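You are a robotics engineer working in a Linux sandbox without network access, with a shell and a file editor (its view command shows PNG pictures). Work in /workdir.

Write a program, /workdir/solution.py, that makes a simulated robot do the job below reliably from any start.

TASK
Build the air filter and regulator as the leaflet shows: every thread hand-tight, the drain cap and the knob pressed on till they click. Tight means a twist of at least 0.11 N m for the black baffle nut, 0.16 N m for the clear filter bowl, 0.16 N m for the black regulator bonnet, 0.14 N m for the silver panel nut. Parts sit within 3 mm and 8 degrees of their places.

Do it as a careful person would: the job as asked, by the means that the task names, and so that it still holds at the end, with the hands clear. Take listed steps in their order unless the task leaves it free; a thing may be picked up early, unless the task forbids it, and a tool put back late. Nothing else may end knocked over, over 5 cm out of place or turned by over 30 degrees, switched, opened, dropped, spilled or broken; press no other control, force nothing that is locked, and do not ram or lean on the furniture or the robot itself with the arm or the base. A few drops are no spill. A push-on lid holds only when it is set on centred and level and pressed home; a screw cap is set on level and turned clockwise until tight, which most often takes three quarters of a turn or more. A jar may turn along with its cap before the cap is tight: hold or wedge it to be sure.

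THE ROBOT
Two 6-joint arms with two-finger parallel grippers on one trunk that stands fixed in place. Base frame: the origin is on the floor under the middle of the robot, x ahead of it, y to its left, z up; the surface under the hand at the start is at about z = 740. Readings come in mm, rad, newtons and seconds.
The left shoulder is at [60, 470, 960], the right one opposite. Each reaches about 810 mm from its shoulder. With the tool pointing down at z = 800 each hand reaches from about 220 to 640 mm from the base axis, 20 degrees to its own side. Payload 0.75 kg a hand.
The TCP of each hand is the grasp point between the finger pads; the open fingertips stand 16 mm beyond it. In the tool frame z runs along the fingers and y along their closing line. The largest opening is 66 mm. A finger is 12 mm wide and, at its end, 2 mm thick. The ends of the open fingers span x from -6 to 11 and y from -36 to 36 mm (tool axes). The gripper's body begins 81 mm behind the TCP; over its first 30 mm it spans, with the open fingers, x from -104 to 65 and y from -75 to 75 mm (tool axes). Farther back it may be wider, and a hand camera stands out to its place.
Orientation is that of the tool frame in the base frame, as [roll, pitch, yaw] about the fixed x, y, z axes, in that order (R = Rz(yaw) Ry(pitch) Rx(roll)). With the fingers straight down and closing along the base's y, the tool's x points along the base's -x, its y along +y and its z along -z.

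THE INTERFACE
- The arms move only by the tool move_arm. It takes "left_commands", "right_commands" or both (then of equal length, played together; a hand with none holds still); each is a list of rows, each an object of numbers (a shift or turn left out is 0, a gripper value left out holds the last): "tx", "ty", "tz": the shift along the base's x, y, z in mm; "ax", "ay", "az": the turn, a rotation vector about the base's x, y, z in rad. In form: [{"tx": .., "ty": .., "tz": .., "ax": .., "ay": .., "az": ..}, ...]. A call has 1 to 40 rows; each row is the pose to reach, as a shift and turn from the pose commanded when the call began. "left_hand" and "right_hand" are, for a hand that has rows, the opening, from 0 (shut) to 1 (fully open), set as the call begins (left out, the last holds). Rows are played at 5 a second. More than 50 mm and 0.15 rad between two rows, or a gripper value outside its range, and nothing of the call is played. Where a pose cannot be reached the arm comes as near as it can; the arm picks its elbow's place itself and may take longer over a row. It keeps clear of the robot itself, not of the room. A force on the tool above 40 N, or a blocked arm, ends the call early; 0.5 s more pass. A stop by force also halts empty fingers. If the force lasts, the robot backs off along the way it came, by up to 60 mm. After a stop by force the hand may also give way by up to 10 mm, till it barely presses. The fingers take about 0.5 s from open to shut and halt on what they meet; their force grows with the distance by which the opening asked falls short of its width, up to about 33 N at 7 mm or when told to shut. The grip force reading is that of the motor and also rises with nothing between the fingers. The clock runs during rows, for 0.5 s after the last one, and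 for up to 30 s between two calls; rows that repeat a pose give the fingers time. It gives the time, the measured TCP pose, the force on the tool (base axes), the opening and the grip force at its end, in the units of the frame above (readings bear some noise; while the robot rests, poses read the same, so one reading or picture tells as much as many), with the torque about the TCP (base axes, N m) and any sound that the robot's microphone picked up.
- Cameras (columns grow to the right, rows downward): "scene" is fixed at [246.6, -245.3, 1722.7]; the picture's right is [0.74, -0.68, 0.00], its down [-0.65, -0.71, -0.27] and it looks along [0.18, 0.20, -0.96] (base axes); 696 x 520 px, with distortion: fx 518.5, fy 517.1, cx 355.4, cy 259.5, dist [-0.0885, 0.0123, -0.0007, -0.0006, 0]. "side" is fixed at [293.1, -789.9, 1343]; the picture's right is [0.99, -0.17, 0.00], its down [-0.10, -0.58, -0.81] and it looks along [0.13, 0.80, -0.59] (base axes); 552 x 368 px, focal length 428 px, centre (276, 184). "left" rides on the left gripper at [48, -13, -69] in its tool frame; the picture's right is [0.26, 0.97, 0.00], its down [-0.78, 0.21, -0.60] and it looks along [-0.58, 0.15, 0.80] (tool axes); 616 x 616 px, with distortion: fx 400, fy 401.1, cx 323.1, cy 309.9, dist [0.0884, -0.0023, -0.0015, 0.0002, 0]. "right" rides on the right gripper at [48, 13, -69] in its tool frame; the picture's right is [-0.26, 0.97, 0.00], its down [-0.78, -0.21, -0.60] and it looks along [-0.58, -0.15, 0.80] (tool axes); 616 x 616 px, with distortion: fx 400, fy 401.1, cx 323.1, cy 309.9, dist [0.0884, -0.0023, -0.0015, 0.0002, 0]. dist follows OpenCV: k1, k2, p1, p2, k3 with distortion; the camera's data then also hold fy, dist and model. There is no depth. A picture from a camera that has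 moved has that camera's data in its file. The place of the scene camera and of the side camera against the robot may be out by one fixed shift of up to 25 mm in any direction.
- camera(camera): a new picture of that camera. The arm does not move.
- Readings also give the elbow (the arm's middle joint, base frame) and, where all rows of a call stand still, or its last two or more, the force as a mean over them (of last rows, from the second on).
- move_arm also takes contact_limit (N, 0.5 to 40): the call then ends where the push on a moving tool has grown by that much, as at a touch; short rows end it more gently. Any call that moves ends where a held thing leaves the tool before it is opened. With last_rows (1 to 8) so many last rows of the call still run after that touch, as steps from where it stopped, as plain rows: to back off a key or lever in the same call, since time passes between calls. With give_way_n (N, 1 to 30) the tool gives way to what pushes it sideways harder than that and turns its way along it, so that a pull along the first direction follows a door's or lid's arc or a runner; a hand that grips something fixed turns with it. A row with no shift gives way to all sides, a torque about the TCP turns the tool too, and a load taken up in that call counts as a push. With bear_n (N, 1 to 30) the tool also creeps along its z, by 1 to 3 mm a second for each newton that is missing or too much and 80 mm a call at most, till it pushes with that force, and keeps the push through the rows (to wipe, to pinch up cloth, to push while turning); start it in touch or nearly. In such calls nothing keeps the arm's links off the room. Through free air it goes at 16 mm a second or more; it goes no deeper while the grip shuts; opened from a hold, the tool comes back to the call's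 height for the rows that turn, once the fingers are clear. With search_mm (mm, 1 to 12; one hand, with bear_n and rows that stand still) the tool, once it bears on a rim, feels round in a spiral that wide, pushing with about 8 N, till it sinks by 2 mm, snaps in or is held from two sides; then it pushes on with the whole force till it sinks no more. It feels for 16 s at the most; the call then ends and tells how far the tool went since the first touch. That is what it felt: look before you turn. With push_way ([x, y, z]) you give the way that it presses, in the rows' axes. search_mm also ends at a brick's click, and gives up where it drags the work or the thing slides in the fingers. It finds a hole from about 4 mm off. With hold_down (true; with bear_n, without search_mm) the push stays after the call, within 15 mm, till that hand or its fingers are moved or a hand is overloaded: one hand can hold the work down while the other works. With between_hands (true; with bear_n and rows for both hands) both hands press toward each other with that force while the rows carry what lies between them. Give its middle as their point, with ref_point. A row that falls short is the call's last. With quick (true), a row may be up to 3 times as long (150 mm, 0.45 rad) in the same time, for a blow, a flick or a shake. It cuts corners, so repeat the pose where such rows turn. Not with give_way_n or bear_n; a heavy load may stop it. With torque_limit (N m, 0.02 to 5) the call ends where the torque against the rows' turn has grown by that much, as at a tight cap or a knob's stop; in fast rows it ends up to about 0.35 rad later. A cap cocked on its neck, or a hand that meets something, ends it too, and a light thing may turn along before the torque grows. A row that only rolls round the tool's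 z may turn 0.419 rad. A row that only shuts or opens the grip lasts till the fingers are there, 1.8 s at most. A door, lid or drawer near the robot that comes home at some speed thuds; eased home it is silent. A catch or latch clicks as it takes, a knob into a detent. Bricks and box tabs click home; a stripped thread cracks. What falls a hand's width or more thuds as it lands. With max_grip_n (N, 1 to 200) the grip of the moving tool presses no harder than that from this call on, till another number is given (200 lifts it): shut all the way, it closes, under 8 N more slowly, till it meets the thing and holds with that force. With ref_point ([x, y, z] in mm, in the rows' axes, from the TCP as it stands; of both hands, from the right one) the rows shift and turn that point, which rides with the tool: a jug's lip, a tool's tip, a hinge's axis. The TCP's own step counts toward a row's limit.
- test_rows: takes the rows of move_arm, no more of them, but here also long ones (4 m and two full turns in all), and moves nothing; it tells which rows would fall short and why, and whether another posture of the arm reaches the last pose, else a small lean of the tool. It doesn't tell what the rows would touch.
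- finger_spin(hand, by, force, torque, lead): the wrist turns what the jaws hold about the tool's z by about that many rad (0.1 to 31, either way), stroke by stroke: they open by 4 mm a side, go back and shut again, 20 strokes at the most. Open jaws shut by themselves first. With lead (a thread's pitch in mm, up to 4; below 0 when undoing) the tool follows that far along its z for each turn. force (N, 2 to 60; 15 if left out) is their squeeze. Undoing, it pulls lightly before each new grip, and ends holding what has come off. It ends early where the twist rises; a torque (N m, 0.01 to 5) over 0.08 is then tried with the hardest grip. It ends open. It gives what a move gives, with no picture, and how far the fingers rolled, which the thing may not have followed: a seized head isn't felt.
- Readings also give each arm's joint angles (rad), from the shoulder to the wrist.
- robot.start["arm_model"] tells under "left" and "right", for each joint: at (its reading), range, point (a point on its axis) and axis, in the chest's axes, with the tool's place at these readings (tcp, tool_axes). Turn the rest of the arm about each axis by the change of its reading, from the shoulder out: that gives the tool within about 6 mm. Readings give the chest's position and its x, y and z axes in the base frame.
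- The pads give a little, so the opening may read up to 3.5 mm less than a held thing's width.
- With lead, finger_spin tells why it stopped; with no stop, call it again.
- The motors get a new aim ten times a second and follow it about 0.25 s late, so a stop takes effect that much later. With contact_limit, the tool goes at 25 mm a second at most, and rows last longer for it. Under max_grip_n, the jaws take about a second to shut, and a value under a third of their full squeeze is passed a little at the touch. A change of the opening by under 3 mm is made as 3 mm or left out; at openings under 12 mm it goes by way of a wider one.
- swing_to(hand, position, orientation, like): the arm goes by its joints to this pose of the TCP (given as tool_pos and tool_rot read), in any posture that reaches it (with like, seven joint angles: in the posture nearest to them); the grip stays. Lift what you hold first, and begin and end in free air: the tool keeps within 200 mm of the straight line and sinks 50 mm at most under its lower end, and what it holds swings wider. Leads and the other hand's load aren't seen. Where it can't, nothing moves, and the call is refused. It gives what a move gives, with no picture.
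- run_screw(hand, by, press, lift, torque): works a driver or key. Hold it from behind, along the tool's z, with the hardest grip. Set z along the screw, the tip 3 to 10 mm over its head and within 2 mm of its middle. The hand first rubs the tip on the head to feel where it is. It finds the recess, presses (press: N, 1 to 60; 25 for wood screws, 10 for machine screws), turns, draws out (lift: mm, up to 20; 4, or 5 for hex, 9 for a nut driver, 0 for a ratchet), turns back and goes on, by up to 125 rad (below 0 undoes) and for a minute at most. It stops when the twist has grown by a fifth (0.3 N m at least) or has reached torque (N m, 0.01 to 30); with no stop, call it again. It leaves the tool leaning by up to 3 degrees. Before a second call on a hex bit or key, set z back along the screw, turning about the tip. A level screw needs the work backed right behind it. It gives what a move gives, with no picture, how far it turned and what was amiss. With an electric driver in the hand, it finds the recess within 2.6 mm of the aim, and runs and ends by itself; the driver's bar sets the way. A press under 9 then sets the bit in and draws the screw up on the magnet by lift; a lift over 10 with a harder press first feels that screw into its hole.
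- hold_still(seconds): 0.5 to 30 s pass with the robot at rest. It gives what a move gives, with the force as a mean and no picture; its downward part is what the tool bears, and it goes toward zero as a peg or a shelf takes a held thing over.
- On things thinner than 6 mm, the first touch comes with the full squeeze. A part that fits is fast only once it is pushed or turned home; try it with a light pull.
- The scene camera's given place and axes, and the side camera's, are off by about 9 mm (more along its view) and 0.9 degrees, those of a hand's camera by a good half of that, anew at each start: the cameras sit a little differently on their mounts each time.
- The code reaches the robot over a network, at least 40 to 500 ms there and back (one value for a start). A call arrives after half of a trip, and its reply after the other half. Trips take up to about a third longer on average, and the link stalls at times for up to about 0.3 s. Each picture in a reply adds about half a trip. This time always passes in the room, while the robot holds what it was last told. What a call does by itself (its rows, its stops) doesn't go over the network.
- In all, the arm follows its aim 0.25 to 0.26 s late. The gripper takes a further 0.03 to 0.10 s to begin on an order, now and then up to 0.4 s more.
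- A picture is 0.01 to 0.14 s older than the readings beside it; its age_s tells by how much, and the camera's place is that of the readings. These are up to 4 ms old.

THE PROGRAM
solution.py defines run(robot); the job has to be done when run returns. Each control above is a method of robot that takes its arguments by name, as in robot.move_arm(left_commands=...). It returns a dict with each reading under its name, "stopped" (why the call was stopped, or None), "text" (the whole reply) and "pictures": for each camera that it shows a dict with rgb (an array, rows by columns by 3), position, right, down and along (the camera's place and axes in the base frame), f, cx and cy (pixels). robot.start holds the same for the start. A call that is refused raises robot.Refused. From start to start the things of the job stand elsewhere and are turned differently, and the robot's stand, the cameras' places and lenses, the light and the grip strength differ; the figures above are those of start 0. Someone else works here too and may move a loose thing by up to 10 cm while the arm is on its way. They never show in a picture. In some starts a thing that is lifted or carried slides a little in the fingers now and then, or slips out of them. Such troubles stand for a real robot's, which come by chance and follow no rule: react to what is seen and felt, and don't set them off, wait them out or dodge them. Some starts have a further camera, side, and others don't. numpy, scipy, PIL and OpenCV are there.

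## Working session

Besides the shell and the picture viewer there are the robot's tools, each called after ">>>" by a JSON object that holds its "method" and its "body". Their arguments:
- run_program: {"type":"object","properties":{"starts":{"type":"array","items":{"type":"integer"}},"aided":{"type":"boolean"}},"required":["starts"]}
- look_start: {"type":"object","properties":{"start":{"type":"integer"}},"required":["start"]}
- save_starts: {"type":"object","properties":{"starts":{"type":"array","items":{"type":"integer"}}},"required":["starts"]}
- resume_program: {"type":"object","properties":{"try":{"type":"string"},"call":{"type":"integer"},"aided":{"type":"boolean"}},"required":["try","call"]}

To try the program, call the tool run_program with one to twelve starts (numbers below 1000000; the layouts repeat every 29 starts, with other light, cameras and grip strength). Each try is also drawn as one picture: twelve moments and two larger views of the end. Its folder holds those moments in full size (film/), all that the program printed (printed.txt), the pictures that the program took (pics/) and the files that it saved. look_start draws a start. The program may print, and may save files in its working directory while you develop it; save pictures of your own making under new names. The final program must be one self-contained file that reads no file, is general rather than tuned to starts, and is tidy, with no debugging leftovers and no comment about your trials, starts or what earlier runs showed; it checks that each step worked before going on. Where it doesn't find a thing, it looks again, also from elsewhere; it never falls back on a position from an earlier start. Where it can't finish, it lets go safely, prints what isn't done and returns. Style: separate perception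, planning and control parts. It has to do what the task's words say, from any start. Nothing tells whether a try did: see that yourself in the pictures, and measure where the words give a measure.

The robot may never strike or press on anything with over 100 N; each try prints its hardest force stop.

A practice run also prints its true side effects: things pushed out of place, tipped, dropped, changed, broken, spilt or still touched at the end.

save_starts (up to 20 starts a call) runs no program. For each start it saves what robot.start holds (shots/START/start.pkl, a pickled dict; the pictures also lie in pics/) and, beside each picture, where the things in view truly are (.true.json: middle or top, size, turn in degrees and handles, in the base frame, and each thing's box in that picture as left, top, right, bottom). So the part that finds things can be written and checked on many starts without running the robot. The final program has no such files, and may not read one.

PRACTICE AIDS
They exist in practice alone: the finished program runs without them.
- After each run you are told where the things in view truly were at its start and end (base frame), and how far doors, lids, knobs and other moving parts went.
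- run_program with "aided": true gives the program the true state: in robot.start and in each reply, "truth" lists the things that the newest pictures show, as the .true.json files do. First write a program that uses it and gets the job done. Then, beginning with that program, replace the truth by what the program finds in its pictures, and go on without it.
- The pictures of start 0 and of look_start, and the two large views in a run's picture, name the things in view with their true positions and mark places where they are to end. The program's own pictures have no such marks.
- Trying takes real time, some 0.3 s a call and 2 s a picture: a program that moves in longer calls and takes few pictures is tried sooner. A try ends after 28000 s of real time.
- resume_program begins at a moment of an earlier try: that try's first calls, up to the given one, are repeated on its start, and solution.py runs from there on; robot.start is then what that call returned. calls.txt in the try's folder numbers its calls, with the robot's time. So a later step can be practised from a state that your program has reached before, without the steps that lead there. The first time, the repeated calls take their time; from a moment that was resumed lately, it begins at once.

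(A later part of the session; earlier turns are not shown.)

```bash
cd /workdir; cat src/25_picture.py src/30_belief.py src/35_catalog.py
```

```text
# =====================================================================================
# Perception: pictures, and fitting a shape's edges to them (poses in the camera's frame)
# =====================================================================================

class Picture:
    def __init__(self, data):
        self.rgb = np.asarray(data["rgb"])
        axes = np.array([data["right"], data["down"], data["along"]], float).T
        self.given_pose = frame(data["position"], Rotation.from_matrix(axes).as_matrix())
        self.focal = np.array([data["f"], data.get("fy", data["f"])], float)
        self.centre = np.array([data["cx"], data["cy"]], float)
        self.distortion = np.array(data.get("dist", np.zeros(5)), float)
        self.tones = cv2.GaussianBlur((self.rgb / np.float32(255)) ** np.float32(0.7), (0, 0), 0.7)
        self.edge_maps = {}

    def project(self, points):
        depth = np.maximum(points[..., 2], 1e-3)
        x, y = points[..., 0] / depth, points[..., 1] / depth
        k1, k2, p1, p2, k3 = self.distortion
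        r2 = np.minimum(x * x + y * y, 3.0)
        gain = 1 + r2 * (k1 + r2 * (k2 + r2 * k3))
        u = x * gain + 2 * p1 * x * y + p2 * (r2 + 2 * x * x)
        v = y * gain + p1 * (r2 + 2 * y * y) + 2 * p2 * x * y
        return np.stack([u, v], -1) * self.focal + self.centre

    def rays(self, pixels):
        flat = (np.asarray(pixels, float).reshape(-1, 1, 2) - self.centre) / self.focal
        flat = cv2.undistortPoints(flat, np.eye(3), self.distortion).reshape(-1, 2)
        return unit(np.c_[flat, np.ones(len(flat))])

    def contains(self, pixels, border=4):
        size = np.array(self.rgb.shape[1::-1])
        return ((pixels > border) & (pixels < size - 1 - border)).all(-1)

    def tones_at(self, pixels):
        pixels = pixels.astype(np.float32)
        return cv2.remap(self.tones, pixels[..., 0], pixels[..., 1], cv2.INTER_LINEAR,
                         borderMode=cv2.BORDER_REPLICATE)

    def edge_map(self, blur):
        """For eight directions: how much each pixel's neighbourhood is like an edge across it."""
        if 0 not in self.edge_maps:
            gx = cv2.Sobel(self.tones, cv2.CV_32F, 1, 0, scale=1 / 8)
            gy = cv2.Sobel(self.tones, cv2.CV_32F, 0, 1, scale=1 / 8)
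            xx, yy, xy = (gx * gx).sum(2), (gy * gy).sum(2), (gx * gy).sum(2)
            size = np.sqrt(xx + yy) + 1e-6
            ridge = (size / cv2.dilate(size, np.ones((3, 3), np.uint8))) ** 2
            strength = np.clip(size / 0.025 - 0.2, 0, 1) * ridge
            angles = np.arange(8) * np.pi / 4
            self.edge_maps[0] = [
                strength * (0.5 + (float(np.cos(a)) * (xx - yy) / 2 + float(np.sin(a)) * xy) / size ** 2) ** 4
                for a in angles]
        if blur not in self.edge_maps:
            window = np.ones((2 * (blur // 2) + 1,) * 2, np.uint8)
            self.edge_maps[blur] = np.array([
                cv2.GaussianBlur(cv2.dilate(layer, window), (0, 0), 0.6 * blur)
                for layer in self.edge_maps[0]])
        return self.edge_maps[blur]

    def edge_likeness(self, pixels, normals, blur):
        layers = self.edge_map(blur)
        layer = np.rint(np.arctan2(normals[..., 1], normals[..., 0]) * 8 / np.pi).astype(int) % 8
        u = np.clip(np.rint(pixels[..., 0]).astype(int), 0, layers.shape[2] - 1)
        v = np.clip(np.rint(pixels[..., 1]).astype(int), 0, layers.shape[1] - 1)
        return layers[layer, v, u]

    def nearest_edges(self, pixels, normals, reach):
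        """For each pixel, the offset along its normal to a near, clear edge, and how clear it is."""
        offsets = np.arange(-reach - 1, reach + 1.01, 0.5)
        line = pixels[:, None] + offsets[:, None] * normals[:, None]
        aside = 1.2 * normals[:, None, ::-1] * [-1, 1]
        tones = sum(self.tones_at(line + k * aside) for k in (-1, 0, 1)) / 3
        slope, offsets = np.linalg.norm(tones[:, 2:] - tones[:, :-2], axis=2), offsets[2:-2]
        before, here, after = slope[:, :-2], slope[:, 1:-1], slope[:, 2:]
        clearness = np.where((here > before) & (here >= after) & (here > 0.01), here / 0.06, 0)
        merit = np.minimum(clearness, 0.9 + 0.1 * clearness) * np.exp(-1.4 * (offsets / reach) ** 2)
        best = np.arange(len(pixels)), merit.argmax(1)
        bend = np.minimum(before[best] - 2 * here[best] + after[best], -1e-9)
        refined = offsets[best[1]] + np.clip(0.25 * (before[best] - after[best]) / bend, -0.5, 0.5)
        return refined, np.minimum(clearness[best], 1)


@dataclass
class Sighting:
    """A fitted pose, with what the picture alone says about it."""
    pose: np.ndarray
    information: np.ndarray
    pull: np.ndarray
    samples: int
    support: float
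    surprise: float

    @property
    def merit(self):
        return self.support - 0.004 * self.surprise


class EdgeFit:
    """Fits a body to a picture. The blockers are pairs of a shape and its pose."""

    SAMPLE_GAP = 5.0
    FEWEST_SAMPLES = 14

    def __init__(self, picture, shapes, blockers=(), hides_itself=True):
        self.picture, self.shapes, self.hides_itself = picture, shapes, hides_itself
        self.blockers = [(shape, inverse(pose)) for shape, pose in blockers]

    def blocked(self, points):
        blocked = ~self.picture.contains(self.picture.project(points)) | (points[:, 2] < 20)
        for shape, back in self.blockers:
            blocked[~blocked] = shape.hides(apply(back, points[~blocked]), back[:3, 3])
        return blocked

    def outline(self, pose):
        """The visible edges, in the body's own frame."""
        eye = inverse(pose)[:3, 3]
        gap = self.SAMPLE_GAP * np.linalg.norm(eye) / self.picture.focal[0]
        outline = np.vstack([shape.outline(eye, gap) for shape in self.shapes])
        outline = outline[~self.blocked(apply(pose, outline[:, 0]))]
        for shape in self.shapes if self.hides_itself else ():
            outline = outline[~shape.hides(outline[:, 0] + 0.25 * outline[:, 2], eye)]
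        return outline

    def linearised(self, outline, pose):
        """The samples' pixels and normals, and how a step of the pose moves the pixels."""
        points, along, _ = moved_outline(pose, outline).transpose(1, 0, 2)
        pixels = self.picture.project(points)
        by_shift = (self.picture.project(points[:, None] + 0.01 * np.eye(3)) - pixels[:, None]) / 0.01
        by_turn = np.cross((points - pose[:3, 3])[:, :, None], by_shift, axis=1)
        normals = unit(np.einsum("nkp,nk->np", by_shift, along))[:, ::-1] * [-1, 1]
        return pixels, normals, np.concatenate([by_shift, by_turn], 1)

    def guesses(self, outline, pose, root):
        """A few promising poses, from ever narrower clouds drawn within the doubt."""
        pixels, normals, motion = self.linearised(outline[::len(outline) // 160 + 1], pose)
        motion = np.einsum("nkp,kj->jnp", motion, root)
        across = (motion * normals).sum(2)
        sway = across @ across.T / len(pixels)
        reaches = np.sqrt(np.maximum(np.linalg.eigvalsh(sway), 0))
        blurs = [blur for blur in (6, 3, 1) if blur < reaches[-1] * 1.5]
        if not blurs:
            return []
        random = np.random.default_rng(0)
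        count = int(np.clip(150 * np.prod(np.maximum(1.5 * reaches / blurs[0], 1)), 500, 12000))
        cloud = 1.3 * random.normal(size=(count, 6))
        for blur in np.repeat(blurs, 2):
            shifts = (cloud @ motion.reshape(6, -1)).reshape(len(cloud), -1, 2)
            merit = (self.picture.edge_likeness(pixels + shifts, normals, blur).mean(1)
                     - 0.004 * np.square(cloud).sum(1))
            order, leaders = np.argsort(-merit)[:1000], []
            while len(order) and len(leaders) < 16:
                leaders.append(cloud[order[0]])
                apart = cloud[order] - leaders[-1]
                order = order[((apart @ sway) * apart).sum(1) > (1.5 * blur) ** 2]
            scatter = np.linalg.cholesky(np.linalg.inv(np.eye(6) * 2 + sway / (0.6 * blur) ** 2))
            cloud = np.vstack([leaders, np.repeat(leaders, 70, 0)
                               + random.normal(size=(70 * len(leaders), 6)) @ scatter.T])
        return [nudged(pose, root @ leader) for leader in leaders[:3]]

    def refine(self, pose, expected, root):
        for reach in (4, 4, 3, 3, 2, 2):
            if reach != 3:
                outline = self.outline(pose)
            if len(outline) < self.FEWEST_SAMPLES:
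                return None
            pixels, normals, motion = self.linearised(outline, pose)
            offsets, clearness = self.picture.nearest_edges(pixels, normals, reach)
            rows = np.einsum("nkp,np->nk", motion, normals)
            swell = np.sign((outline[:, 2] @ pose[:3, :3].T * rows[:, :3]).sum(1))
            rows = np.c_[rows, swell]
            weights = clearness / (1 + (4 * offsets / reach) ** 2) / (1.0 + len(rows) / 200)
            normal = rows.T @ (rows * weights[:, None]) + np.diag([0] * 6 + [1 / 0.25 ** 2])
            right = rows.T @ (weights * offsets)
            information = normal[:6, :6] - np.outer(normal[6, :6], normal[6, :6]) / normal[6, 6]
            pull = right[:6] - normal[6, :6] * right[6] / normal[6, 6]
            away = difference(pose, expected)
            whitened = np.linalg.solve(np.eye(6) + root.T @ information @ root,
                                       root.T @ (pull + information @ away))
            step = root @ whitened - away
            pose = nudged(pose, step)
        support = np.mean(np.minimum(2.5 * clearness, 1) * np.exp(-(offsets / 1.2) ** 2))
        return Sighting(pose, information, pull - information @ step, len(outline),
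                        float(support), float(whitened @ whitened))

    def best(self, expected, doubt):
        """The best fit near the expected pose, or None where too little of the body shows."""
        values, vectors = np.linalg.eigh(doubt)
        root = vectors * np.sqrt(np.maximum(values, 0))
        outline = self.outline(expected)
        if len(outline) < self.FEWEST_SAMPLES:
            return None
        starts = [expected] + self.guesses(outline, expected, root)
        fits = [self.refine(start, expected, root) for start in starts]
        return max(filter(None, fits), key=lambda fit: fit.merit, default=None)


# =====================================================================================
# Perception: what is believed about the arms, their cameras and the things of the job.
# All are links of one tree whose small errors share a Gaussian; each sighting narrows it.
# =====================================================================================

def cross_matrix(v):
    return np.array([[0, -v[2], v[1]], [v[2], 0, -v[0]], [-v[1], v[0], 0]])


class Belief:
    def __init__(self):
        self.links = []
        self.covariance = np.zeros((0, 0))

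    def enter(self, link):
        self.links.append(link)
        self.covariance = np.pad(self.covariance, (0, 6))
        return slice(len(self.covariance) - 6, len(self.covariance))

    def relation(self, viewer, link):
        """How the errors move a link as seen from another, in that one's axes."""
        pose = link.pose
        jacobian = link.jacobian(pose[:3, 3]) - viewer.jacobian(pose[:3, 3])
        return np.kron(np.eye(2), viewer.pose[:3, :3].T) @ jacobian

    def doubt(self, viewer, link):
        jacobian = self.relation(viewer, link)
        return jacobian @ self.covariance @ jacobian.T

    def absorb(self, viewer, link, sighting):
        total = np.zeros(len(self.covariance))
        for _ in range(3):
            jacobian = self.relation(viewer, link)
            shared = self.covariance @ jacobian.T
            gain = shared @ np.linalg.inv(np.eye(6) + sighting.information @ jacobian @ shared)
            miss = difference(sighting.pose, link.seen_from(viewer)) + jacobian @ total
            step = gain @ (sighting.information @ miss + sighting.pull) - total
            for other in self.links:
                other.correct(step[other.slot])
            total += step
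        self.covariance -= gain @ sighting.information @ shared.T
        self.covariance = (self.covariance + self.covariance.T) / 2


class Link:
    """A frame at an offset from its parent, give or take a spread in its own axes."""

    def __init__(self, belief, parent=None, offset=None, spread=0.0, shapes=()):
        self.belief, self.shapes = belief, shapes
        self.slot = belief.enter(self)
        self.put(parent, np.eye(4) if offset is None else offset, spread)

    def put(self, parent, offset, spread):
        """Forgets what was known of this link and begins anew."""
        self.parent, self.offset, self.correction = parent, offset, np.eye(4)
        self.fade(0.0, spread)

    def fade(self, kept, spread):
        """Keeps a share of the present error and draws the rest anew."""
        covariance = self.belief.covariance
        covariance[self.slot] *= kept
        covariance[:, self.slot] *= kept
        self.loosen(np.sqrt(1 - kept ** 2) * np.asarray(spread))
        self.correction = nudged(np.eye(4), kept * difference(self.correction, np.eye(4)))

    def loosen(self, spread):
        self.belief.covariance[self.slot, self.slot] += np.eye(6) * np.square(spread)

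    def hang_on(self, parent):
        """Goes over to another parent, staying where it is and as sure of it as before."""
        pose, covariance = self.pose, self.belief.covariance
        rows = (np.kron(np.eye(2), pose[:3, :3].T)
                @ (self.jacobian(pose[:3, 3]) - parent.jacobian(pose[:3, 3])))
        covariance[self.slot] = rows @ covariance
        covariance[:, self.slot] = covariance @ rows.T
        self.parent, self.offset, self.correction = parent, inverse(parent.pose) @ pose, np.eye(4)

    def correct(self, step):
        self.correction = self.correction @ frame(step[:3], turn(step[3:]))

    @property
    def pose(self):
        own = self.offset @ self.correction
        return own if self.parent is None else self.parent.pose @ own

    def seen_from(self, viewer):
        return inverse(viewer.pose) @ self.pose

    def jacobian(self, point):
        """How the errors shift and turn a point that rides on this link."""
        jacobian = np.zeros((6, len(self.belief.covariance)))
        link = self
        while link is not None:
            pose = link.pose
            axes = pose[:3, :3]
            jacobian[:, link.slot] = np.block([[axes, cross_matrix(pose[:3, 3] - point) @ axes],
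                                               [np.zeros((3, 3)), axes]])
            link = link.parent
        return jacobian


class HandModel:
    """Where a hand and its camera truly are, given what the motors read."""

    STAND_SPREAD = (5, 5, 4, 0.006, 0.006, 0)
    JOINT_SPREADS = [(0, 0, 0, 0.002, 0.002, 0.035), (0, 0, 0, 0.003, 0.035, 0),
                     (0, 0.5, 1, 0.003, 0.035, 0.003), (0.5, 0.5, 1, 0.003, 0, 0.035),
                     (0, 0, 0, 0.003, 0.035, 0), (0, 0, 0, 0.003, 0, 0.035),
                     (3, 3, 3, 0.01, 0.01, 0)]
    DRIFT = np.repeat([0.5, 0.002], 3)
    JITTER = np.repeat([0.25, 0.001], 3)
    MOUNT_SPREAD = (3.5, 3.5, 6, 0.008, 0.008, 0.008)

    def __init__(self, belief, hand, start):
        self.hand, self.read = hand, read_pose(start, hand)
        self.chain = [Link(belief, None, None, self.STAND_SPREAD)]
        for spread in self.JOINT_SPREADS:
            self.chain.append(Link(belief, self.chain[-1], None, spread))
        self.drift = Link(belief, self.chain[-1], None, self.DRIFT)
        self.tool = Link(belief, self.drift, None, self.JITTER)
        self.pinch = Link(belief, self.tool)
        mount = inverse(self.read) @ Picture(start["pictures"][hand]).given_pose
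        self.camera = Link(belief, self.tool, mount, self.MOUNT_SPREAD)
        self.follow(start)

    def steps(self, angles):
        shoulder, *rest = joint_steps(self.hand, angles)
        return [frame(SHOULDER[self.hand]), frame(rotation=shoulder[..., :3, :3]), *rest]

    def follow(self, reply):
        read = read_pose(reply, self.hand)
        moved = np.linalg.norm(difference(read, self.read) * np.repeat([1, 200], 3))
        if moved > 0:
            self.drift.fade(np.exp(-moved / 150), self.DRIFT)
            self.tool.fade(0.0, self.JITTER)
        self.read, self.angles = read, joints_for(self.hand, read)
        for link, step in zip(self.chain, self.steps(self.angles)):
            link.offset = step
        self.opening = float(reply[self.hand + "_grip_width"])
        self.tool.shapes = finger_shapes(round(self.opening, 1))

    def truly_at(self, angles):
        steps = [step @ link.correction for step, link in zip(self.steps(angles), self.chain)]
        return reduce(np.matmul, steps) @ self.drift.correction

    def angles_for(self, tool):
        """The joint readings at which the tool truly has this pose, or each of these."""
        read = tool @ inverse(self.truly_at(self.angles)) @ self.read
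        for _ in range(4):
            angles = joints_for(self.hand, read)
            read = tool_at(self.hand, angles) @ inverse(self.truly_at(angles)) @ tool
        return joints_for(self.hand, read)


# =====================================================================================
# The things of the job. The body's frame lies between its two axes, under its plate.
# A part's frame lies in the middle of its bottom, as the leaflet shows it.
# =====================================================================================

TABLE_TOP, MAT_TOP, BODY_LEVEL = 740.0, 752.0, 754.1
STUD_TOP = 116.2
FILTER, REGULATOR = np.array([0.0, 48.0, 0.0]), np.array([0.0, -48.0, 0.0])
MAT = Block((-194.7, -329.5, -13.3), (104.7, 329.8, -2.1), 0.7)
MAT_CORE = Block(MAT.low + 2, MAT.high - 2, 0)
WORK_AREA = Block((-241, -560, -60), (215, 414, -14.1), 0)
BOSS = [(21.45, 48.2, 0), (21.45, 60.5, 0), (20.05, 62.2, 1)]
BODY_SHAPES = [
    MAT,
    Block((-49.7, -94.7, 0), (49.7, 94.7, 11.95), 0.7),
    Block((-32.05, 15.9, 12.4), (32.05, 80.1, 48.25), 4.15),
    Block((-32.05, -80.1, 12.4), (32.05, -15.9, 48.25), 4.15),
    Block((-19.9, -20, 15.4), (19.9, 20, 42.75), 3.4),
    Turned(BOSS + [(2.85, 62.2, 0), (2.85, 115.2, 0), (1.85, 116.2, 1), (0, 116.2, 0)], frame(FILTER)),
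    Turned(BOSS + [(8, 62.2, 0), (7, 60.9, 1), (7, 50, 0), (0, 50, 0)], frame(REGULATOR)),
    Turned([(15.7, 32, 1), (15.7, 40.8, 0), (14.6, 40.8, 1), (0, 40.8, 0)],
           frame(REGULATOR + 31.4 * UP, about_y(-np.pi / 2))),
    prism([(11.5 * np.cos(a), 30 + 11.5 * np.sin(a)) for a in np.arange(6) * np.pi / 3], -90, 90),
]
STANDS = [Turned([(radius, -2, 0), (radius, top, 0), (0, top, 0)], frame((x, y, 0)))
          for x, y, radius, top in [(-145, 135, 20.4, 5), (-145, -135, 4.5, 7), (-145, -210, 8.5, 5),
                                    (-60, -210, 7.5, 7)]]
STANDS += [Block((-177, 129.5, -2), (-113, 140.5, 4), 0)]
STUD_ROOM = Turned([(6, 0, 0), (6, STUD_TOP, 0)], frame(FILTER))
LEAFLET = [Block((180 + 0.6 * low, -220, -14), (420, 220, low + 30), 0) for low in range(-14, 250, 30)]
ROOM_SHAPES = [Block((-500, -2000, 0), (2000, 2000, TABLE_TOP), 0), Block((-500, -800, 0), (180, 800, 845), 0)]


@dataclass
class Hold:
    """Where a part is pinched."""
    height: float
    width: float
    depth: float         # behind the fingertips
    aside: float = 0.0   # from the part's axis, for a ring that is taken by its wall


@dataclass(eq=False)
class Kind:
    name: str
    axis: np.ndarray     # of the filter or of the regulator
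    entry: float         # height of its bottom where it first meets what guides it
    seat: float          # height of its bottom when it is home
    squeeze: float
    holds: list
    colours: list        # logarithms of red, green and blue, less those of the mat
    profile: list
    shiny: bool = False
    reversible: bool = False
    twist: float = 0.0   # that makes its thread tight
    clicks: bool = False
    drop: float = 0.0    # how far above its seat it is let go

    def __post_init__(self):
        self.shape = Turned(self.profile)
        self.radius, self.height = self.shape.profile.max(0)

    @cached_property
    def rests(self):
        """The tilts at which it can lie still on a flat top."""
        corners = np.vstack([self.shape.profile, self.shape.profile * [-1, 1]]) - [0, self.height / 2]
        hull, tilts = ConvexHull(corners), []
        for ends, (out, up, _) in zip(corners[hull.simplices], hull.equations):
            low, high = sorted(ends @ [-up, out])
            if out > -1e-6 and high - low > max(5, 0.3 * self.radius) and low < 1 and high > -1:
                tilts.append(np.arccos(-up))
        return [tilt for tilt in sorted(tilts) if tilt < 2 or not self.reversible]


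KINDS = [
    Kind("small valve spring", REGULATOR, 62.2, 50, 8, [Hold(18, 12.3, 2)], [(0.07, 0.04, 0.14)],
         [(4.7, 0, 0), (5.55, 0, 0), (6.15, 0.6, 1), (6.15, 21.4, 1), (5.55, 22, 0), (5.2, 22, 0),
          (4.7, 21.4, 1), (4.7, 0, 0)], shiny=True, reversible=True),
    Kind("red bowl seal", FILTER, 62.2, 48.2, 10, [Hold(3.5, 3, 1, 23.5), Hold(3.5, 3, 1, -23.5)],
         [(0.15, -0.45, -0.55)],
         [(22.1, 1, 1), (23.1, 0, 0), (24.1, 0, 1), (25.1, 1, 1), (25.1, 4.2, 1), (24.1, 5.2, 0),
          (23.1, 5.2, 0), (22.1, 4.2, 1), (22.1, 1, 0)], shiny=True, reversible=True, drop=14),
    Kind("brass poppet", REGULATOR, 72, 63.5, 8, [Hold(13, 15, 2)], [(-0.7, -0.8, -0.9), (0.15, 0, -0.15)],
         [(0, 0, 0), (3.9, 0, 1), (3.9, 8.5, 0), (7.5, 8.5, 1), (7.5, 15, 1), (7.5, 17.2, 1),
          (2.4, 17.2, 1), (2.4, 29.4, 1), (1.8, 30, 0), (0, 30, 0)], shiny=True),
    Kind("white swirl vane", FILTER, 116.2, 62.2, 8, [Hold(6.5, 33, 2)], [(0.33, 0.27, 0.33)],
         [(3.65, 0, 0), (16.55, 0, 1), (16.55, 11.8, 1), (15.05, 11.8, 1), (8.9, 11.8, 1),
          (3.65, 11.8, 1), (3.65, 0, 0)], reversible=True),
    Kind("white valve seat", REGULATOR, 93.5, 62.2, 8, [Hold(12, 28.2, 3)], [(0.41, 0.35, 0.43)],
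         [(2.95, 0, 0), (14.1, 0, 1), (14.1, 22.1, 1), (13.2, 23, 1), (2.95, 23, 1), (2.95, 0, 0)]),
    Kind("bronze filter element", FILTER, 116.2, 74.2, 8, [Hold(17, 26, 4)], [(0.14, -0.17, -0.61)],
         [(3.6, 0, 0), (12, 0, 1), (13, 1, 1), (13, 31.2, 1), (12, 32.2, 1), (4.6, 32.2, 0),
          (3.6, 31.2, 1), (3.6, 0, 0)], reversible=True),
    Kind("black diaphragm", REGULATOR, 93.5, 85.2, 8, [Hold(8.5, 13.8, 1.5)], [(-0.3, -0.39, -0.39)],
         [(0, 0, 0), (19.35, 0, 1), (19.35, 1.5, 1), (15, 1.5, 1), (15, 3, 1), (6.9, 3, 1),
          (6.9, 12.6, 1), (5.45, 14, 1), (0, 14, 0)], shiny=True),
    Kind("black baffle nut", FILTER, 116.2, 106.2, 15, [Hold(8.5, 22.1, 2)], [(-1.34, -1.42, -1.3)],
         [(3.3, 0, 0), (17.05, 0, 1), (17.05, 2.5, 1), (11.05, 2.5, 1), (11.05, 14.5, 1),
          (3.3, 14.5, 1), (3.3, 0, 0)], twist=0.11),
    Kind("green main spring", REGULATOR, 100, 89, 8, [Hold(20, 21.6, 4)], [(-0.87, -0.45, -0.77)],
         [(7.75, 0, 0), (9.8, 0, 0), (10.8, 1.2, 1), (10.8, 30.7, 1), (9.5, 32, 0), (8.75, 32, 0),
          (7.75, 30.7, 1), (7.75, 0, 0)], reversible=True),
    Kind("steel spring button", REGULATOR, 121, 115, 8, [Hold(11, 22.1, 1.5)], [(0.24, 0.18, 0.27)],
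         [(0, 0, 0), (7, 0, 1), (7, 6.2, 0), (11.05, 6.2, 1), (11.05, 14.3, 1), (10.05, 15.3, 1),
          (3, 15.3, 1), (0, 13.3, 0)], shiny=True),
    Kind("black regulator bonnet", REGULATOR, 130, 48.2, 25, [Hold(40, 51.2, 8), Hold(76, 30.4, 6)],
         [(-1.18, -1.27, -1.15)],
         [(0, 45, 0), (22.5, 45, 0), (22.5, 0, 1), (25.6, 0, 1), (25.6, 48.5, 1), (20, 52.6, 1),
          (15.5, 52.6, 0), (15.5, 63, 0), (15.2, 63, 0), (15.2, 87.5, 1), (13.7, 89, 1), (0, 89, 0)],
         twist=0.16),
    Kind("clear filter bowl", FILTER, 121, 53, 15, [Hold(58, 50.2, 6)], [(-0.15, -0.09, 0.09)],
         [(0, 0, 0), (25.1, 0, 1), (25.1, 7.4, 1), (25.1, 70, 0), (22.7, 77.2, 0), (13.8, 83.8, 0),
          (4.45, 85.7, 1), (4.45, 95, 1), (3.45, 96, 1), (1.5, 96, 1), (0, 96, 0)], twist=0.16),
    Kind("silver panel nut", REGULATOR, 137.2, 101, 15, [Hold(5.5, 46.4, 1)], [(0.2, 0.08, 0.1)],
         [(16.3, 0, 1), (23.2, 0, 1), (23.2, 8.8, 1), (22.35, 9.6, 1), (17.15, 9.6, 1),
          (16.3, 8.8, 1), (16.3, 0, 0)], shiny=True, reversible=True, twist=0.14),
    Kind("black bowl guard", FILTER, 135, 48.2, 10, [Hold(54, 56.8, 3)], [(-0.93, -0.93, -0.89)],
         [(25.85, 0, 1), (28.4, 0, 1), (28.4, 60, 1), (25.85, 60, 1), (25.85, 0, 0)], reversible=True),
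    Kind("blue adjusting knob", REGULATOR, 137.2, 115, 15, [Hold(17, 42.4, 4)], [(-0.96, -0.44, 0.2)],
         [(0, 0, 0), (21.1, 0, 1), (21.1, 28, 1), (19, 31, 1), (0, 31, 0)], clicks=True),
    Kind("orange drain cap", FILTER, 149, 139, 15, [Hold(8, 17.4, 2)], [(0.37, -0.48, -0.94)],
         [(0, 0, 0), (8.6, 0, 1), (8.6, 14, 1), (7.6, 15, 1), (0, 15, 0)], clicks=True),
]
```

```bash
cd /workdir; cat src/40_scene.py src/50_planning.py
```

```text
# =====================================================================================
# Perception: the scene, kept up to date from the hand cameras' pictures
# =====================================================================================

class Part(Link):
    def __init__(self, belief, kind):
        super().__init__(belief, shapes=[kind.shape])
        self.kind, self.known = kind, False

    def lies(self, scene, pose, spread):
        """It is found with this pose in the body's frame, give or take a spread in the body's axes."""
        self.put(scene.body, pose, 0)
        axes = np.kron(np.eye(2), pose[:3, :3].T)
        self.belief.covariance[self.slot, self.slot] = axes @ np.diag(np.square(spread)) @ axes.T
        self.known = True

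    @property
    def middle(self):
        return apply(self.pose, UP * self.kind.height / 2)

    @property
    def reach(self):
        return np.hypot(self.kind.radius, self.kind.height / 2)


class Scene:
    def __init__(self, start):
        self.belief = Belief()
        self.room = Link(self.belief)
        self.hands = {hand: HandModel(self.belief, hand, start) for hand in HANDS}
        self.body = Link(self.belief, shapes=BODY_SHAPES)
        self.parts = [Part(self.belief, kind) for kind in KINDS]

    def follow(self, reply):
        for model in self.hands.values():
            model.follow(reply)

    def seat_of(self, kind, height=None):
        return self.body.pose @ frame(kind.axis + UP * (kind.seat if height is None else height))

    def blockers(self, hand, link):
        """What may stand between a hand's camera and a link."""
        camera = self.hands[hand].camera
        back, blockers = inverse(camera.pose), []
        for part in self.parts:
            if part.known and part is not link:
                if isinstance(link, Part):
                    here, there = apply(back, [link.middle, part.middle])
                    span = (link.reach + 15) / np.linalg.norm(here) + part.reach / np.linalg.norm(there)
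                    if angle_between(here, there) > 1.1 * span:
                        continue
                blockers.append((part.kind.shape, back @ part.pose))
        if link is not self.body:
            blockers += [(shape, back @ self.body.pose) for shape in [MAT_CORE] + BODY_SHAPES[1:]]
        for name, model in self.hands.items():
            shapes = model.tool.shapes + (GRIPPER_SHAPES[name] if name != hand else [])
            blockers += [(shape, back @ model.tool.pose) for shape in shapes]
        return blockers

    def fit(self, hand, picture, link):
        camera = self.hands[hand].camera
        fit = EdgeFit(picture, link.shapes, self.blockers(hand, link))
        return fit.best(link.seen_from(camera), self.belief.doubt(camera, link))

    def sight(self, hand, picture, link, support=0.5):
        """Takes in where a picture shows a link, if it does so clearly."""
        sighting = self.fit(hand, picture, link)
        if sighting is None or sighting.support < support or sighting.surprise > 30:
            return None
        self.belief.absorb(self.hands[hand].camera, link, sighting)
        return sighting

    def sight_fingers(self, hand, picture):
        """Finds how a camera sits on its hand."""
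        model = self.hands[hand]
        sighting = EdgeFit(picture, model.tool.shapes, hides_itself=False).best(
            model.tool.seen_from(model.camera), self.belief.doubt(model.camera, model.tool))
        if sighting is None or sighting.support < 0.88:
            return False
        self.belief.absorb(model.camera, model.tool, sighting)
        return True

    def pinched(self, hand, part, point):
        """The fingers have shut on a part: they centre it, and it may have swung between them."""
        model = self.hands[hand]
        pose = part.seen_from(model.tool)
        axis = unit(pose[:3, 2] * [1, 0, 1])
        height = (point - pose[:3, 3]) @ pose[:3, 2]
        middle = apply(pose, UP * height) * [1, 0, 1]
        model.pinch.put(model.tool, frame(middle), (1.0, 0.5, 1.0, 0.02, 0.05, 0.02))
        part.put(model.pinch, frame(point * [0, 1, 0] - axis * height,
                                    turn_between(pose[:3, 2], axis) @ pose[:3, :3]), 0)

    def sight_body_from_afar(self, picture):
        """Finds the body in a fixed camera's picture, as well as that camera's place is known."""
        back = inverse(picture.given_pose)
        axes = np.kron(np.eye(2), back[:3, :3])
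        doubt = axes @ np.diag(np.square([60, 70, 12, 0.015, 0.015, 0.04])) @ axes.T
        fits = [EdgeFit(picture, BODY_SHAPES).best(back @ frame((500, y, BODY_LEVEL)), doubt)
                for y in (0, -100, 100)]
        best = max(filter(None, fits), key=lambda fit: fit.support, default=None)
        if best is None or best.support < 0.45:
            return False
        pose = picture.given_pose @ best.pose
        level = frame((*pose[:2, 3], BODY_LEVEL), about_z(np.arctan2(pose[1, 0], pose[0, 0])))
        self.body.put(None, level, (20, 20, 0.3, 0.001, 0.001, 0.02))
        return True


# =====================================================================================
# Planning: where the gripper has room, and how a part gets from where it is to its seat
# =====================================================================================

TILTS = np.radians(np.arange(-150, 151, 5))
SPINS = np.radians(np.arange(0, 360, 10))


class Obstacles:
    """The room, the body and the known parts, as upright columns."""

    def __init__(self, scene, without=None):
        things = [(ROOM_SHAPES, np.eye(4)), (BODY_SHAPES + STANDS + LEAFLET + [STUD_ROOM], scene.body.pose)]
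        things += [(part.shapes, part.pose) for part in scene.parts if part.known and part is not without]
        self.columns = np.array([column for shapes, pose in things for shape in shapes
                                 for column in shape.columns(pose)], np.float32)

    def distance(self, points):
        """How far each point is from the nearest column, up to 30 mm."""
        points, nearest = points.astype(np.float32), np.full(points.shape[:-1], 30, np.float32)
        middle = points.reshape(-1, 3).mean(0)
        spread = np.linalg.norm(points[..., :2] - middle[:2], axis=-1).max()
        for column in self.columns[beside(self.columns, middle) < spread + 30]:
            low = points[..., 2] < column[6] + 30
            off, above = beside(column, points[low])[:, 0], points[low][:, 2] - column[6]
            nearest[low] = np.minimum(nearest[low], np.where(off > 0, np.hypot(off, np.maximum(above, 0)), above))
        return nearest


@lru_cache(maxsize=None)
def gripper_skin(hand, opening):
    """Points on the gripper, and how much room each wants."""
    fingers = [shape.skin(9) for shape in finger_shapes(opening)]
    points = np.vstack(fingers + [shape.skin(14) for shape in GRIPPER_SHAPES[hand]])
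    points = points[points[:, 2] > -150]
    return points, np.clip(0.06 * (17 - points[:, 2]), 0.2, 5)


def crowding(obstacles, hand, opening, tools):
    """The cost of having the gripper in each of these poses."""
    points, wanted = gripper_skin(hand, round(opening))
    room = obstacles.distance(points @ np.swapaxes(tools[:, :3, :3], 1, 2) + tools[:, None, :3, 3]) - wanted
    tips = points[:, 2] > 10
    cost = 2 * np.exp(-room[:, ~tips].min(1) / 4) + np.exp(-room[:, tips].min(1) / 1.5)
    return np.where(room.min(1) > 0, cost, np.inf)


def strain(angles):
    """The cost of an arm's posture: it is least sure when stretched, or with its wrist wound up."""
    cost = (6 * np.maximum(1.1 - angles[..., 2], 0) ** 2 + 4 * np.maximum(0.5 - angles[..., 4], 0) ** 2
            + 0.05 * (angles[..., 3] ** 2 + angles[..., 5] ** 2))
    return np.where(joint_room(angles) > 0, cost, np.inf)


@dataclass
class Grasp:
    """The pinch lies on the part's axis. The tool leans from that axis by the tilt, toward the spin."""
    hand: str
    hold: Hold
    tilt: float
    spin: float

    @property
    def opening(self):
        return min(self.hold.width + (10 if self.hold.aside else 14), FULL_OPENING)

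    @property
    def pinch(self):
        return np.array([6.2 if self.hold.aside else 3.3, self.hold.aside, 17 - self.hold.depth])

    @property
    def tool(self):
        """In the part's frame."""
        return frame(UP * self.hold.height, tool_axes(self.spin, self.tilt)) @ frame(-self.pinch)


class Access:
    """How well a part in some pose can be taken or left: costs and best spins by hand, hold and tilt."""

    def __init__(self, scene, obstacles, kind, pose, lift=40.0, tilts=(-3, 3)):
        self.kind, self.pose = kind, pose
        self.costs = np.full((len(HANDS), len(kind.holds), len(TILTS), len(SPINS)), np.inf)
        tilt, spin = np.meshgrid(TILTS, SPINS, indexing="ij")
        for (i, hand), (j, hold) in product(enumerate(HANDS), enumerate(kind.holds)):
            grasps = Grasp(hand, hold, tilt, spin)
            tools = pose @ grasps.tool
            lean, slope = np.arccos(np.clip(-tools[..., 2, 2], -1, 1)), np.abs(tools[..., 2, 1])
            fit = (lean < 1.1) & (slope < 0.35) & (tilt > tilts[0]) & (tilt < tilts[1])
            tools = tools[fit]
            angles_for = scene.hands[hand].angles_for
            cost = (np.maximum(strain(angles_for(tools)), strain(angles_for(shifted(tools, lift * UP))))
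                    + lean[fit] ** 2 + 10 * slope[fit] ** 2)
            open_ = np.isfinite(cost)
            if open_.any():
                cost[open_] += crowding(obstacles, hand, grasps.opening, tools[open_])
            self.costs[i, j][fit] = cost
        self.best = self.costs.min(-1)

    def grasp(self, index):
        hand, hold, tilt = index
        return Grasp(HANDS[hand], self.kind.holds[hold], TILTS[tilt], SPINS[self.costs[index].argmin()])


class Transfer:
    """One carry: the best way to take a part from one pose and leave it in another."""

    EFFORT = 1.5

    def __init__(self, source, goal):
        costs = source.best + goal.best
        index = np.unravel_index(costs.argmin(), costs.shape)
        self.cost = costs[index] + self.EFFORT
        self.take, self.leave, self.goal = source.grasp(index), goal.grasp(index), goal


def free_spots(scene, obstacles, radius, count):
    """Roomy places on the mat, well apart."""
    grid = np.array(list(product(np.arange(-160, 90, 12), np.arange(-270, 310, 12), [0])))
    grid = apply(scene.body.pose, grid[(grid > MAT.low + radius + 8)[:, :2].all(1)
                                       & (grid < MAT.high - radius - 8)[:, :2].all(1)])
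    grid[:, 2] = MAT_TOP
    standing = obstacles.columns[obstacles.columns[:, 6] > MAT_TOP + 2]
    room, spots = beside(standing, grid).min(1), []
    while len(spots) < count and room.max() > radius + 12:
        spots.append(grid[room.argmax()])
        room[np.linalg.norm(grid - spots[-1], axis=1) < 70] = 0
    return spots


def plan_route(scene, part):
    """The carries that bring a part to its seat: at once, or by way of places on the mat."""
    kind, obstacles = part.kind, Obstacles(scene, without=part)
    access = partial(Access, scene, obstacles, kind)
    here = access(part.pose)
    seat = access(scene.seat_of(kind, kind.seat + kind.drop), lift=kind.entry - kind.seat + 15, tilts=(-0.01, 0.9))

    def cost(route):
        return sum(transfer.cost for transfer in route)

    routes = [[Transfer(here, seat)]]
    if cost(routes[0]) > 7:
        stands = [access(frame(spot)) for spot in free_spots(scene, obstacles, kind.radius, 7)]
        routes += [[Transfer(here, stand), Transfer(stand, seat)] for stand in stands]
        if min(map(cost, routes)) > 12:
            for spot, heading in product(free_spots(scene, obstacles, part.reach, 4), SPINS[::4]):
                way = about_z(heading)[:, 0]
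                bed = access(pointing(spot + UP * kind.radius - way * kind.height / 2, way))
                routes += [[Transfer(here, bed), Transfer(bed, stand), Transfer(stand, seat)] for stand in stands]
    route = min(routes, key=cost)
    return route if np.isfinite(cost(route)) else None


def cruise_height(scene, held):
    """The height of the tool at which it, and what it holds, pass over everything."""
    top = max([scene.body.pose[2, 3] + STUD_TOP] + [
        column[-1] for part in scene.parts if part.known and part is not held
        for column in part.kind.shape.columns(part.pose)])
    return top + 45 + (0 if held is None else np.linalg.norm(held.seen_from(held.parent)[:3, 3]))


def flight(model, goal, height):
    """Joint angles that take a tool straight up to the height, across, and straight down to the goal."""
    def climb(tool):
        rise = max(height - tool[2, 3], 0)
        return shifted(tool, np.outer(np.linspace(0, rise, int(rise / 25) + 2), UP))

    up, down = climb(model.tool.pose), climb(goal)[::-1]
    ends = model.angles_for(np.array([up[-1], down[0]]))
    across = model.truly_at(np.linspace(*ends, int(np.abs(ends[1] - ends[0]).max() / 0.12) + 2))
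    across[:, 2, 3] = np.maximum(across[:, 2, 3], np.linspace(*across[[0, -1], 2, 3], len(across)))
    poses = np.concatenate([up, across, down])
    moves = np.r_[False, np.abs(np.diff(poses, axis=0)).max((1, 2)) > 0.02]
    return np.clip(model.angles_for(poses[moves] if moves.any() else poses[-1:]), *JOINT_RANGE)


def plan_view(scene, hand, point, distance, elevation, heading=None):
    """A tool pose from which its camera sees a point above the fingers, as near to the wish as may be."""
    model, obstacles = scene.hands[hand], Obstacles(scene)
    outward = np.arctan2(*(point - SHOULDER[hand])[1::-1])
    wish = outward if heading is None else heading
    far, tilt, spin = (grid.ravel() for grid in np.meshgrid(
        distance * np.array([1, 1.15, 1.35, 1.7]), np.radians(np.arange(-25, 66, 5)),
        outward + np.radians(np.arange(-70, 71, 10))))
    camera = model.camera.seen_from(model.tool)
    sight = camera[:3, :3] @ unit([0, -0.36, 1])
    tools = frame(point, tool_axes(spin, tilt)) @ frame(-camera[:3, 3] - np.outer(far, sight))
    steepness = np.arcsin(-(tools[:, :3, :3] @ sight)[:, 2])
    cost = (0.3 * strain(model.angles_for(tools)) + 8 * (steepness - elevation) ** 2
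            + 2 * wrap(spin - wish) ** 2 + 3 * (far / distance - 1))
    order = np.argsort(cost)[:120]
    points, _ = gripper_skin(hand, round(FULL_OPENING))
    for index in order[np.isfinite(cost[order])]:
        if obstacles.distance(apply(tools[index], points)).min() > 22:
            return tools[index]
    return None


def search_spots():
    """Places in the body's frame that cover where a part may lie."""
    low, high = WORK_AREA.low + [20, 120, 0], WORK_AREA.high - [40, 20, 0]
    spots = np.array(list(product(*np.linspace(low[:2], high[:2], 21).T, [0])))
    return spots[beside(GROUND[2:3], spots)[:, 0] > 5]


def next_spot(spots, last):
    """Where to look so as to see the most spots, above all those near where something last was."""
    def nearness(points, span):
        return np.exp(-(np.linalg.norm(spots[:, None] - points, axis=2) / span) ** 4)

    worth = 1 + (100 * nearness(np.array(last), 120).max(1) if last else 0.002 * (spots[:, 1] + 450))
    return spots[(worth @ nearness(spots, 150)).argmax()]


def parking(hand):
    return frame(SHOULDER[hand] + [230, 90 * SENSE[hand], 60], tool_axes(0.35 * SENSE[hand], 0.2))


def aligned(tool, part, goal):
    """Where a tool must be for a part, which now has this pose with it, to stand at the goal."""
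    tool = swung(tool, part[:3, 3], turn_between(part[:3, 2], goal[:3, 2]))
    return shifted(tool, goal[:3, 3] - part[:3, 3])
```

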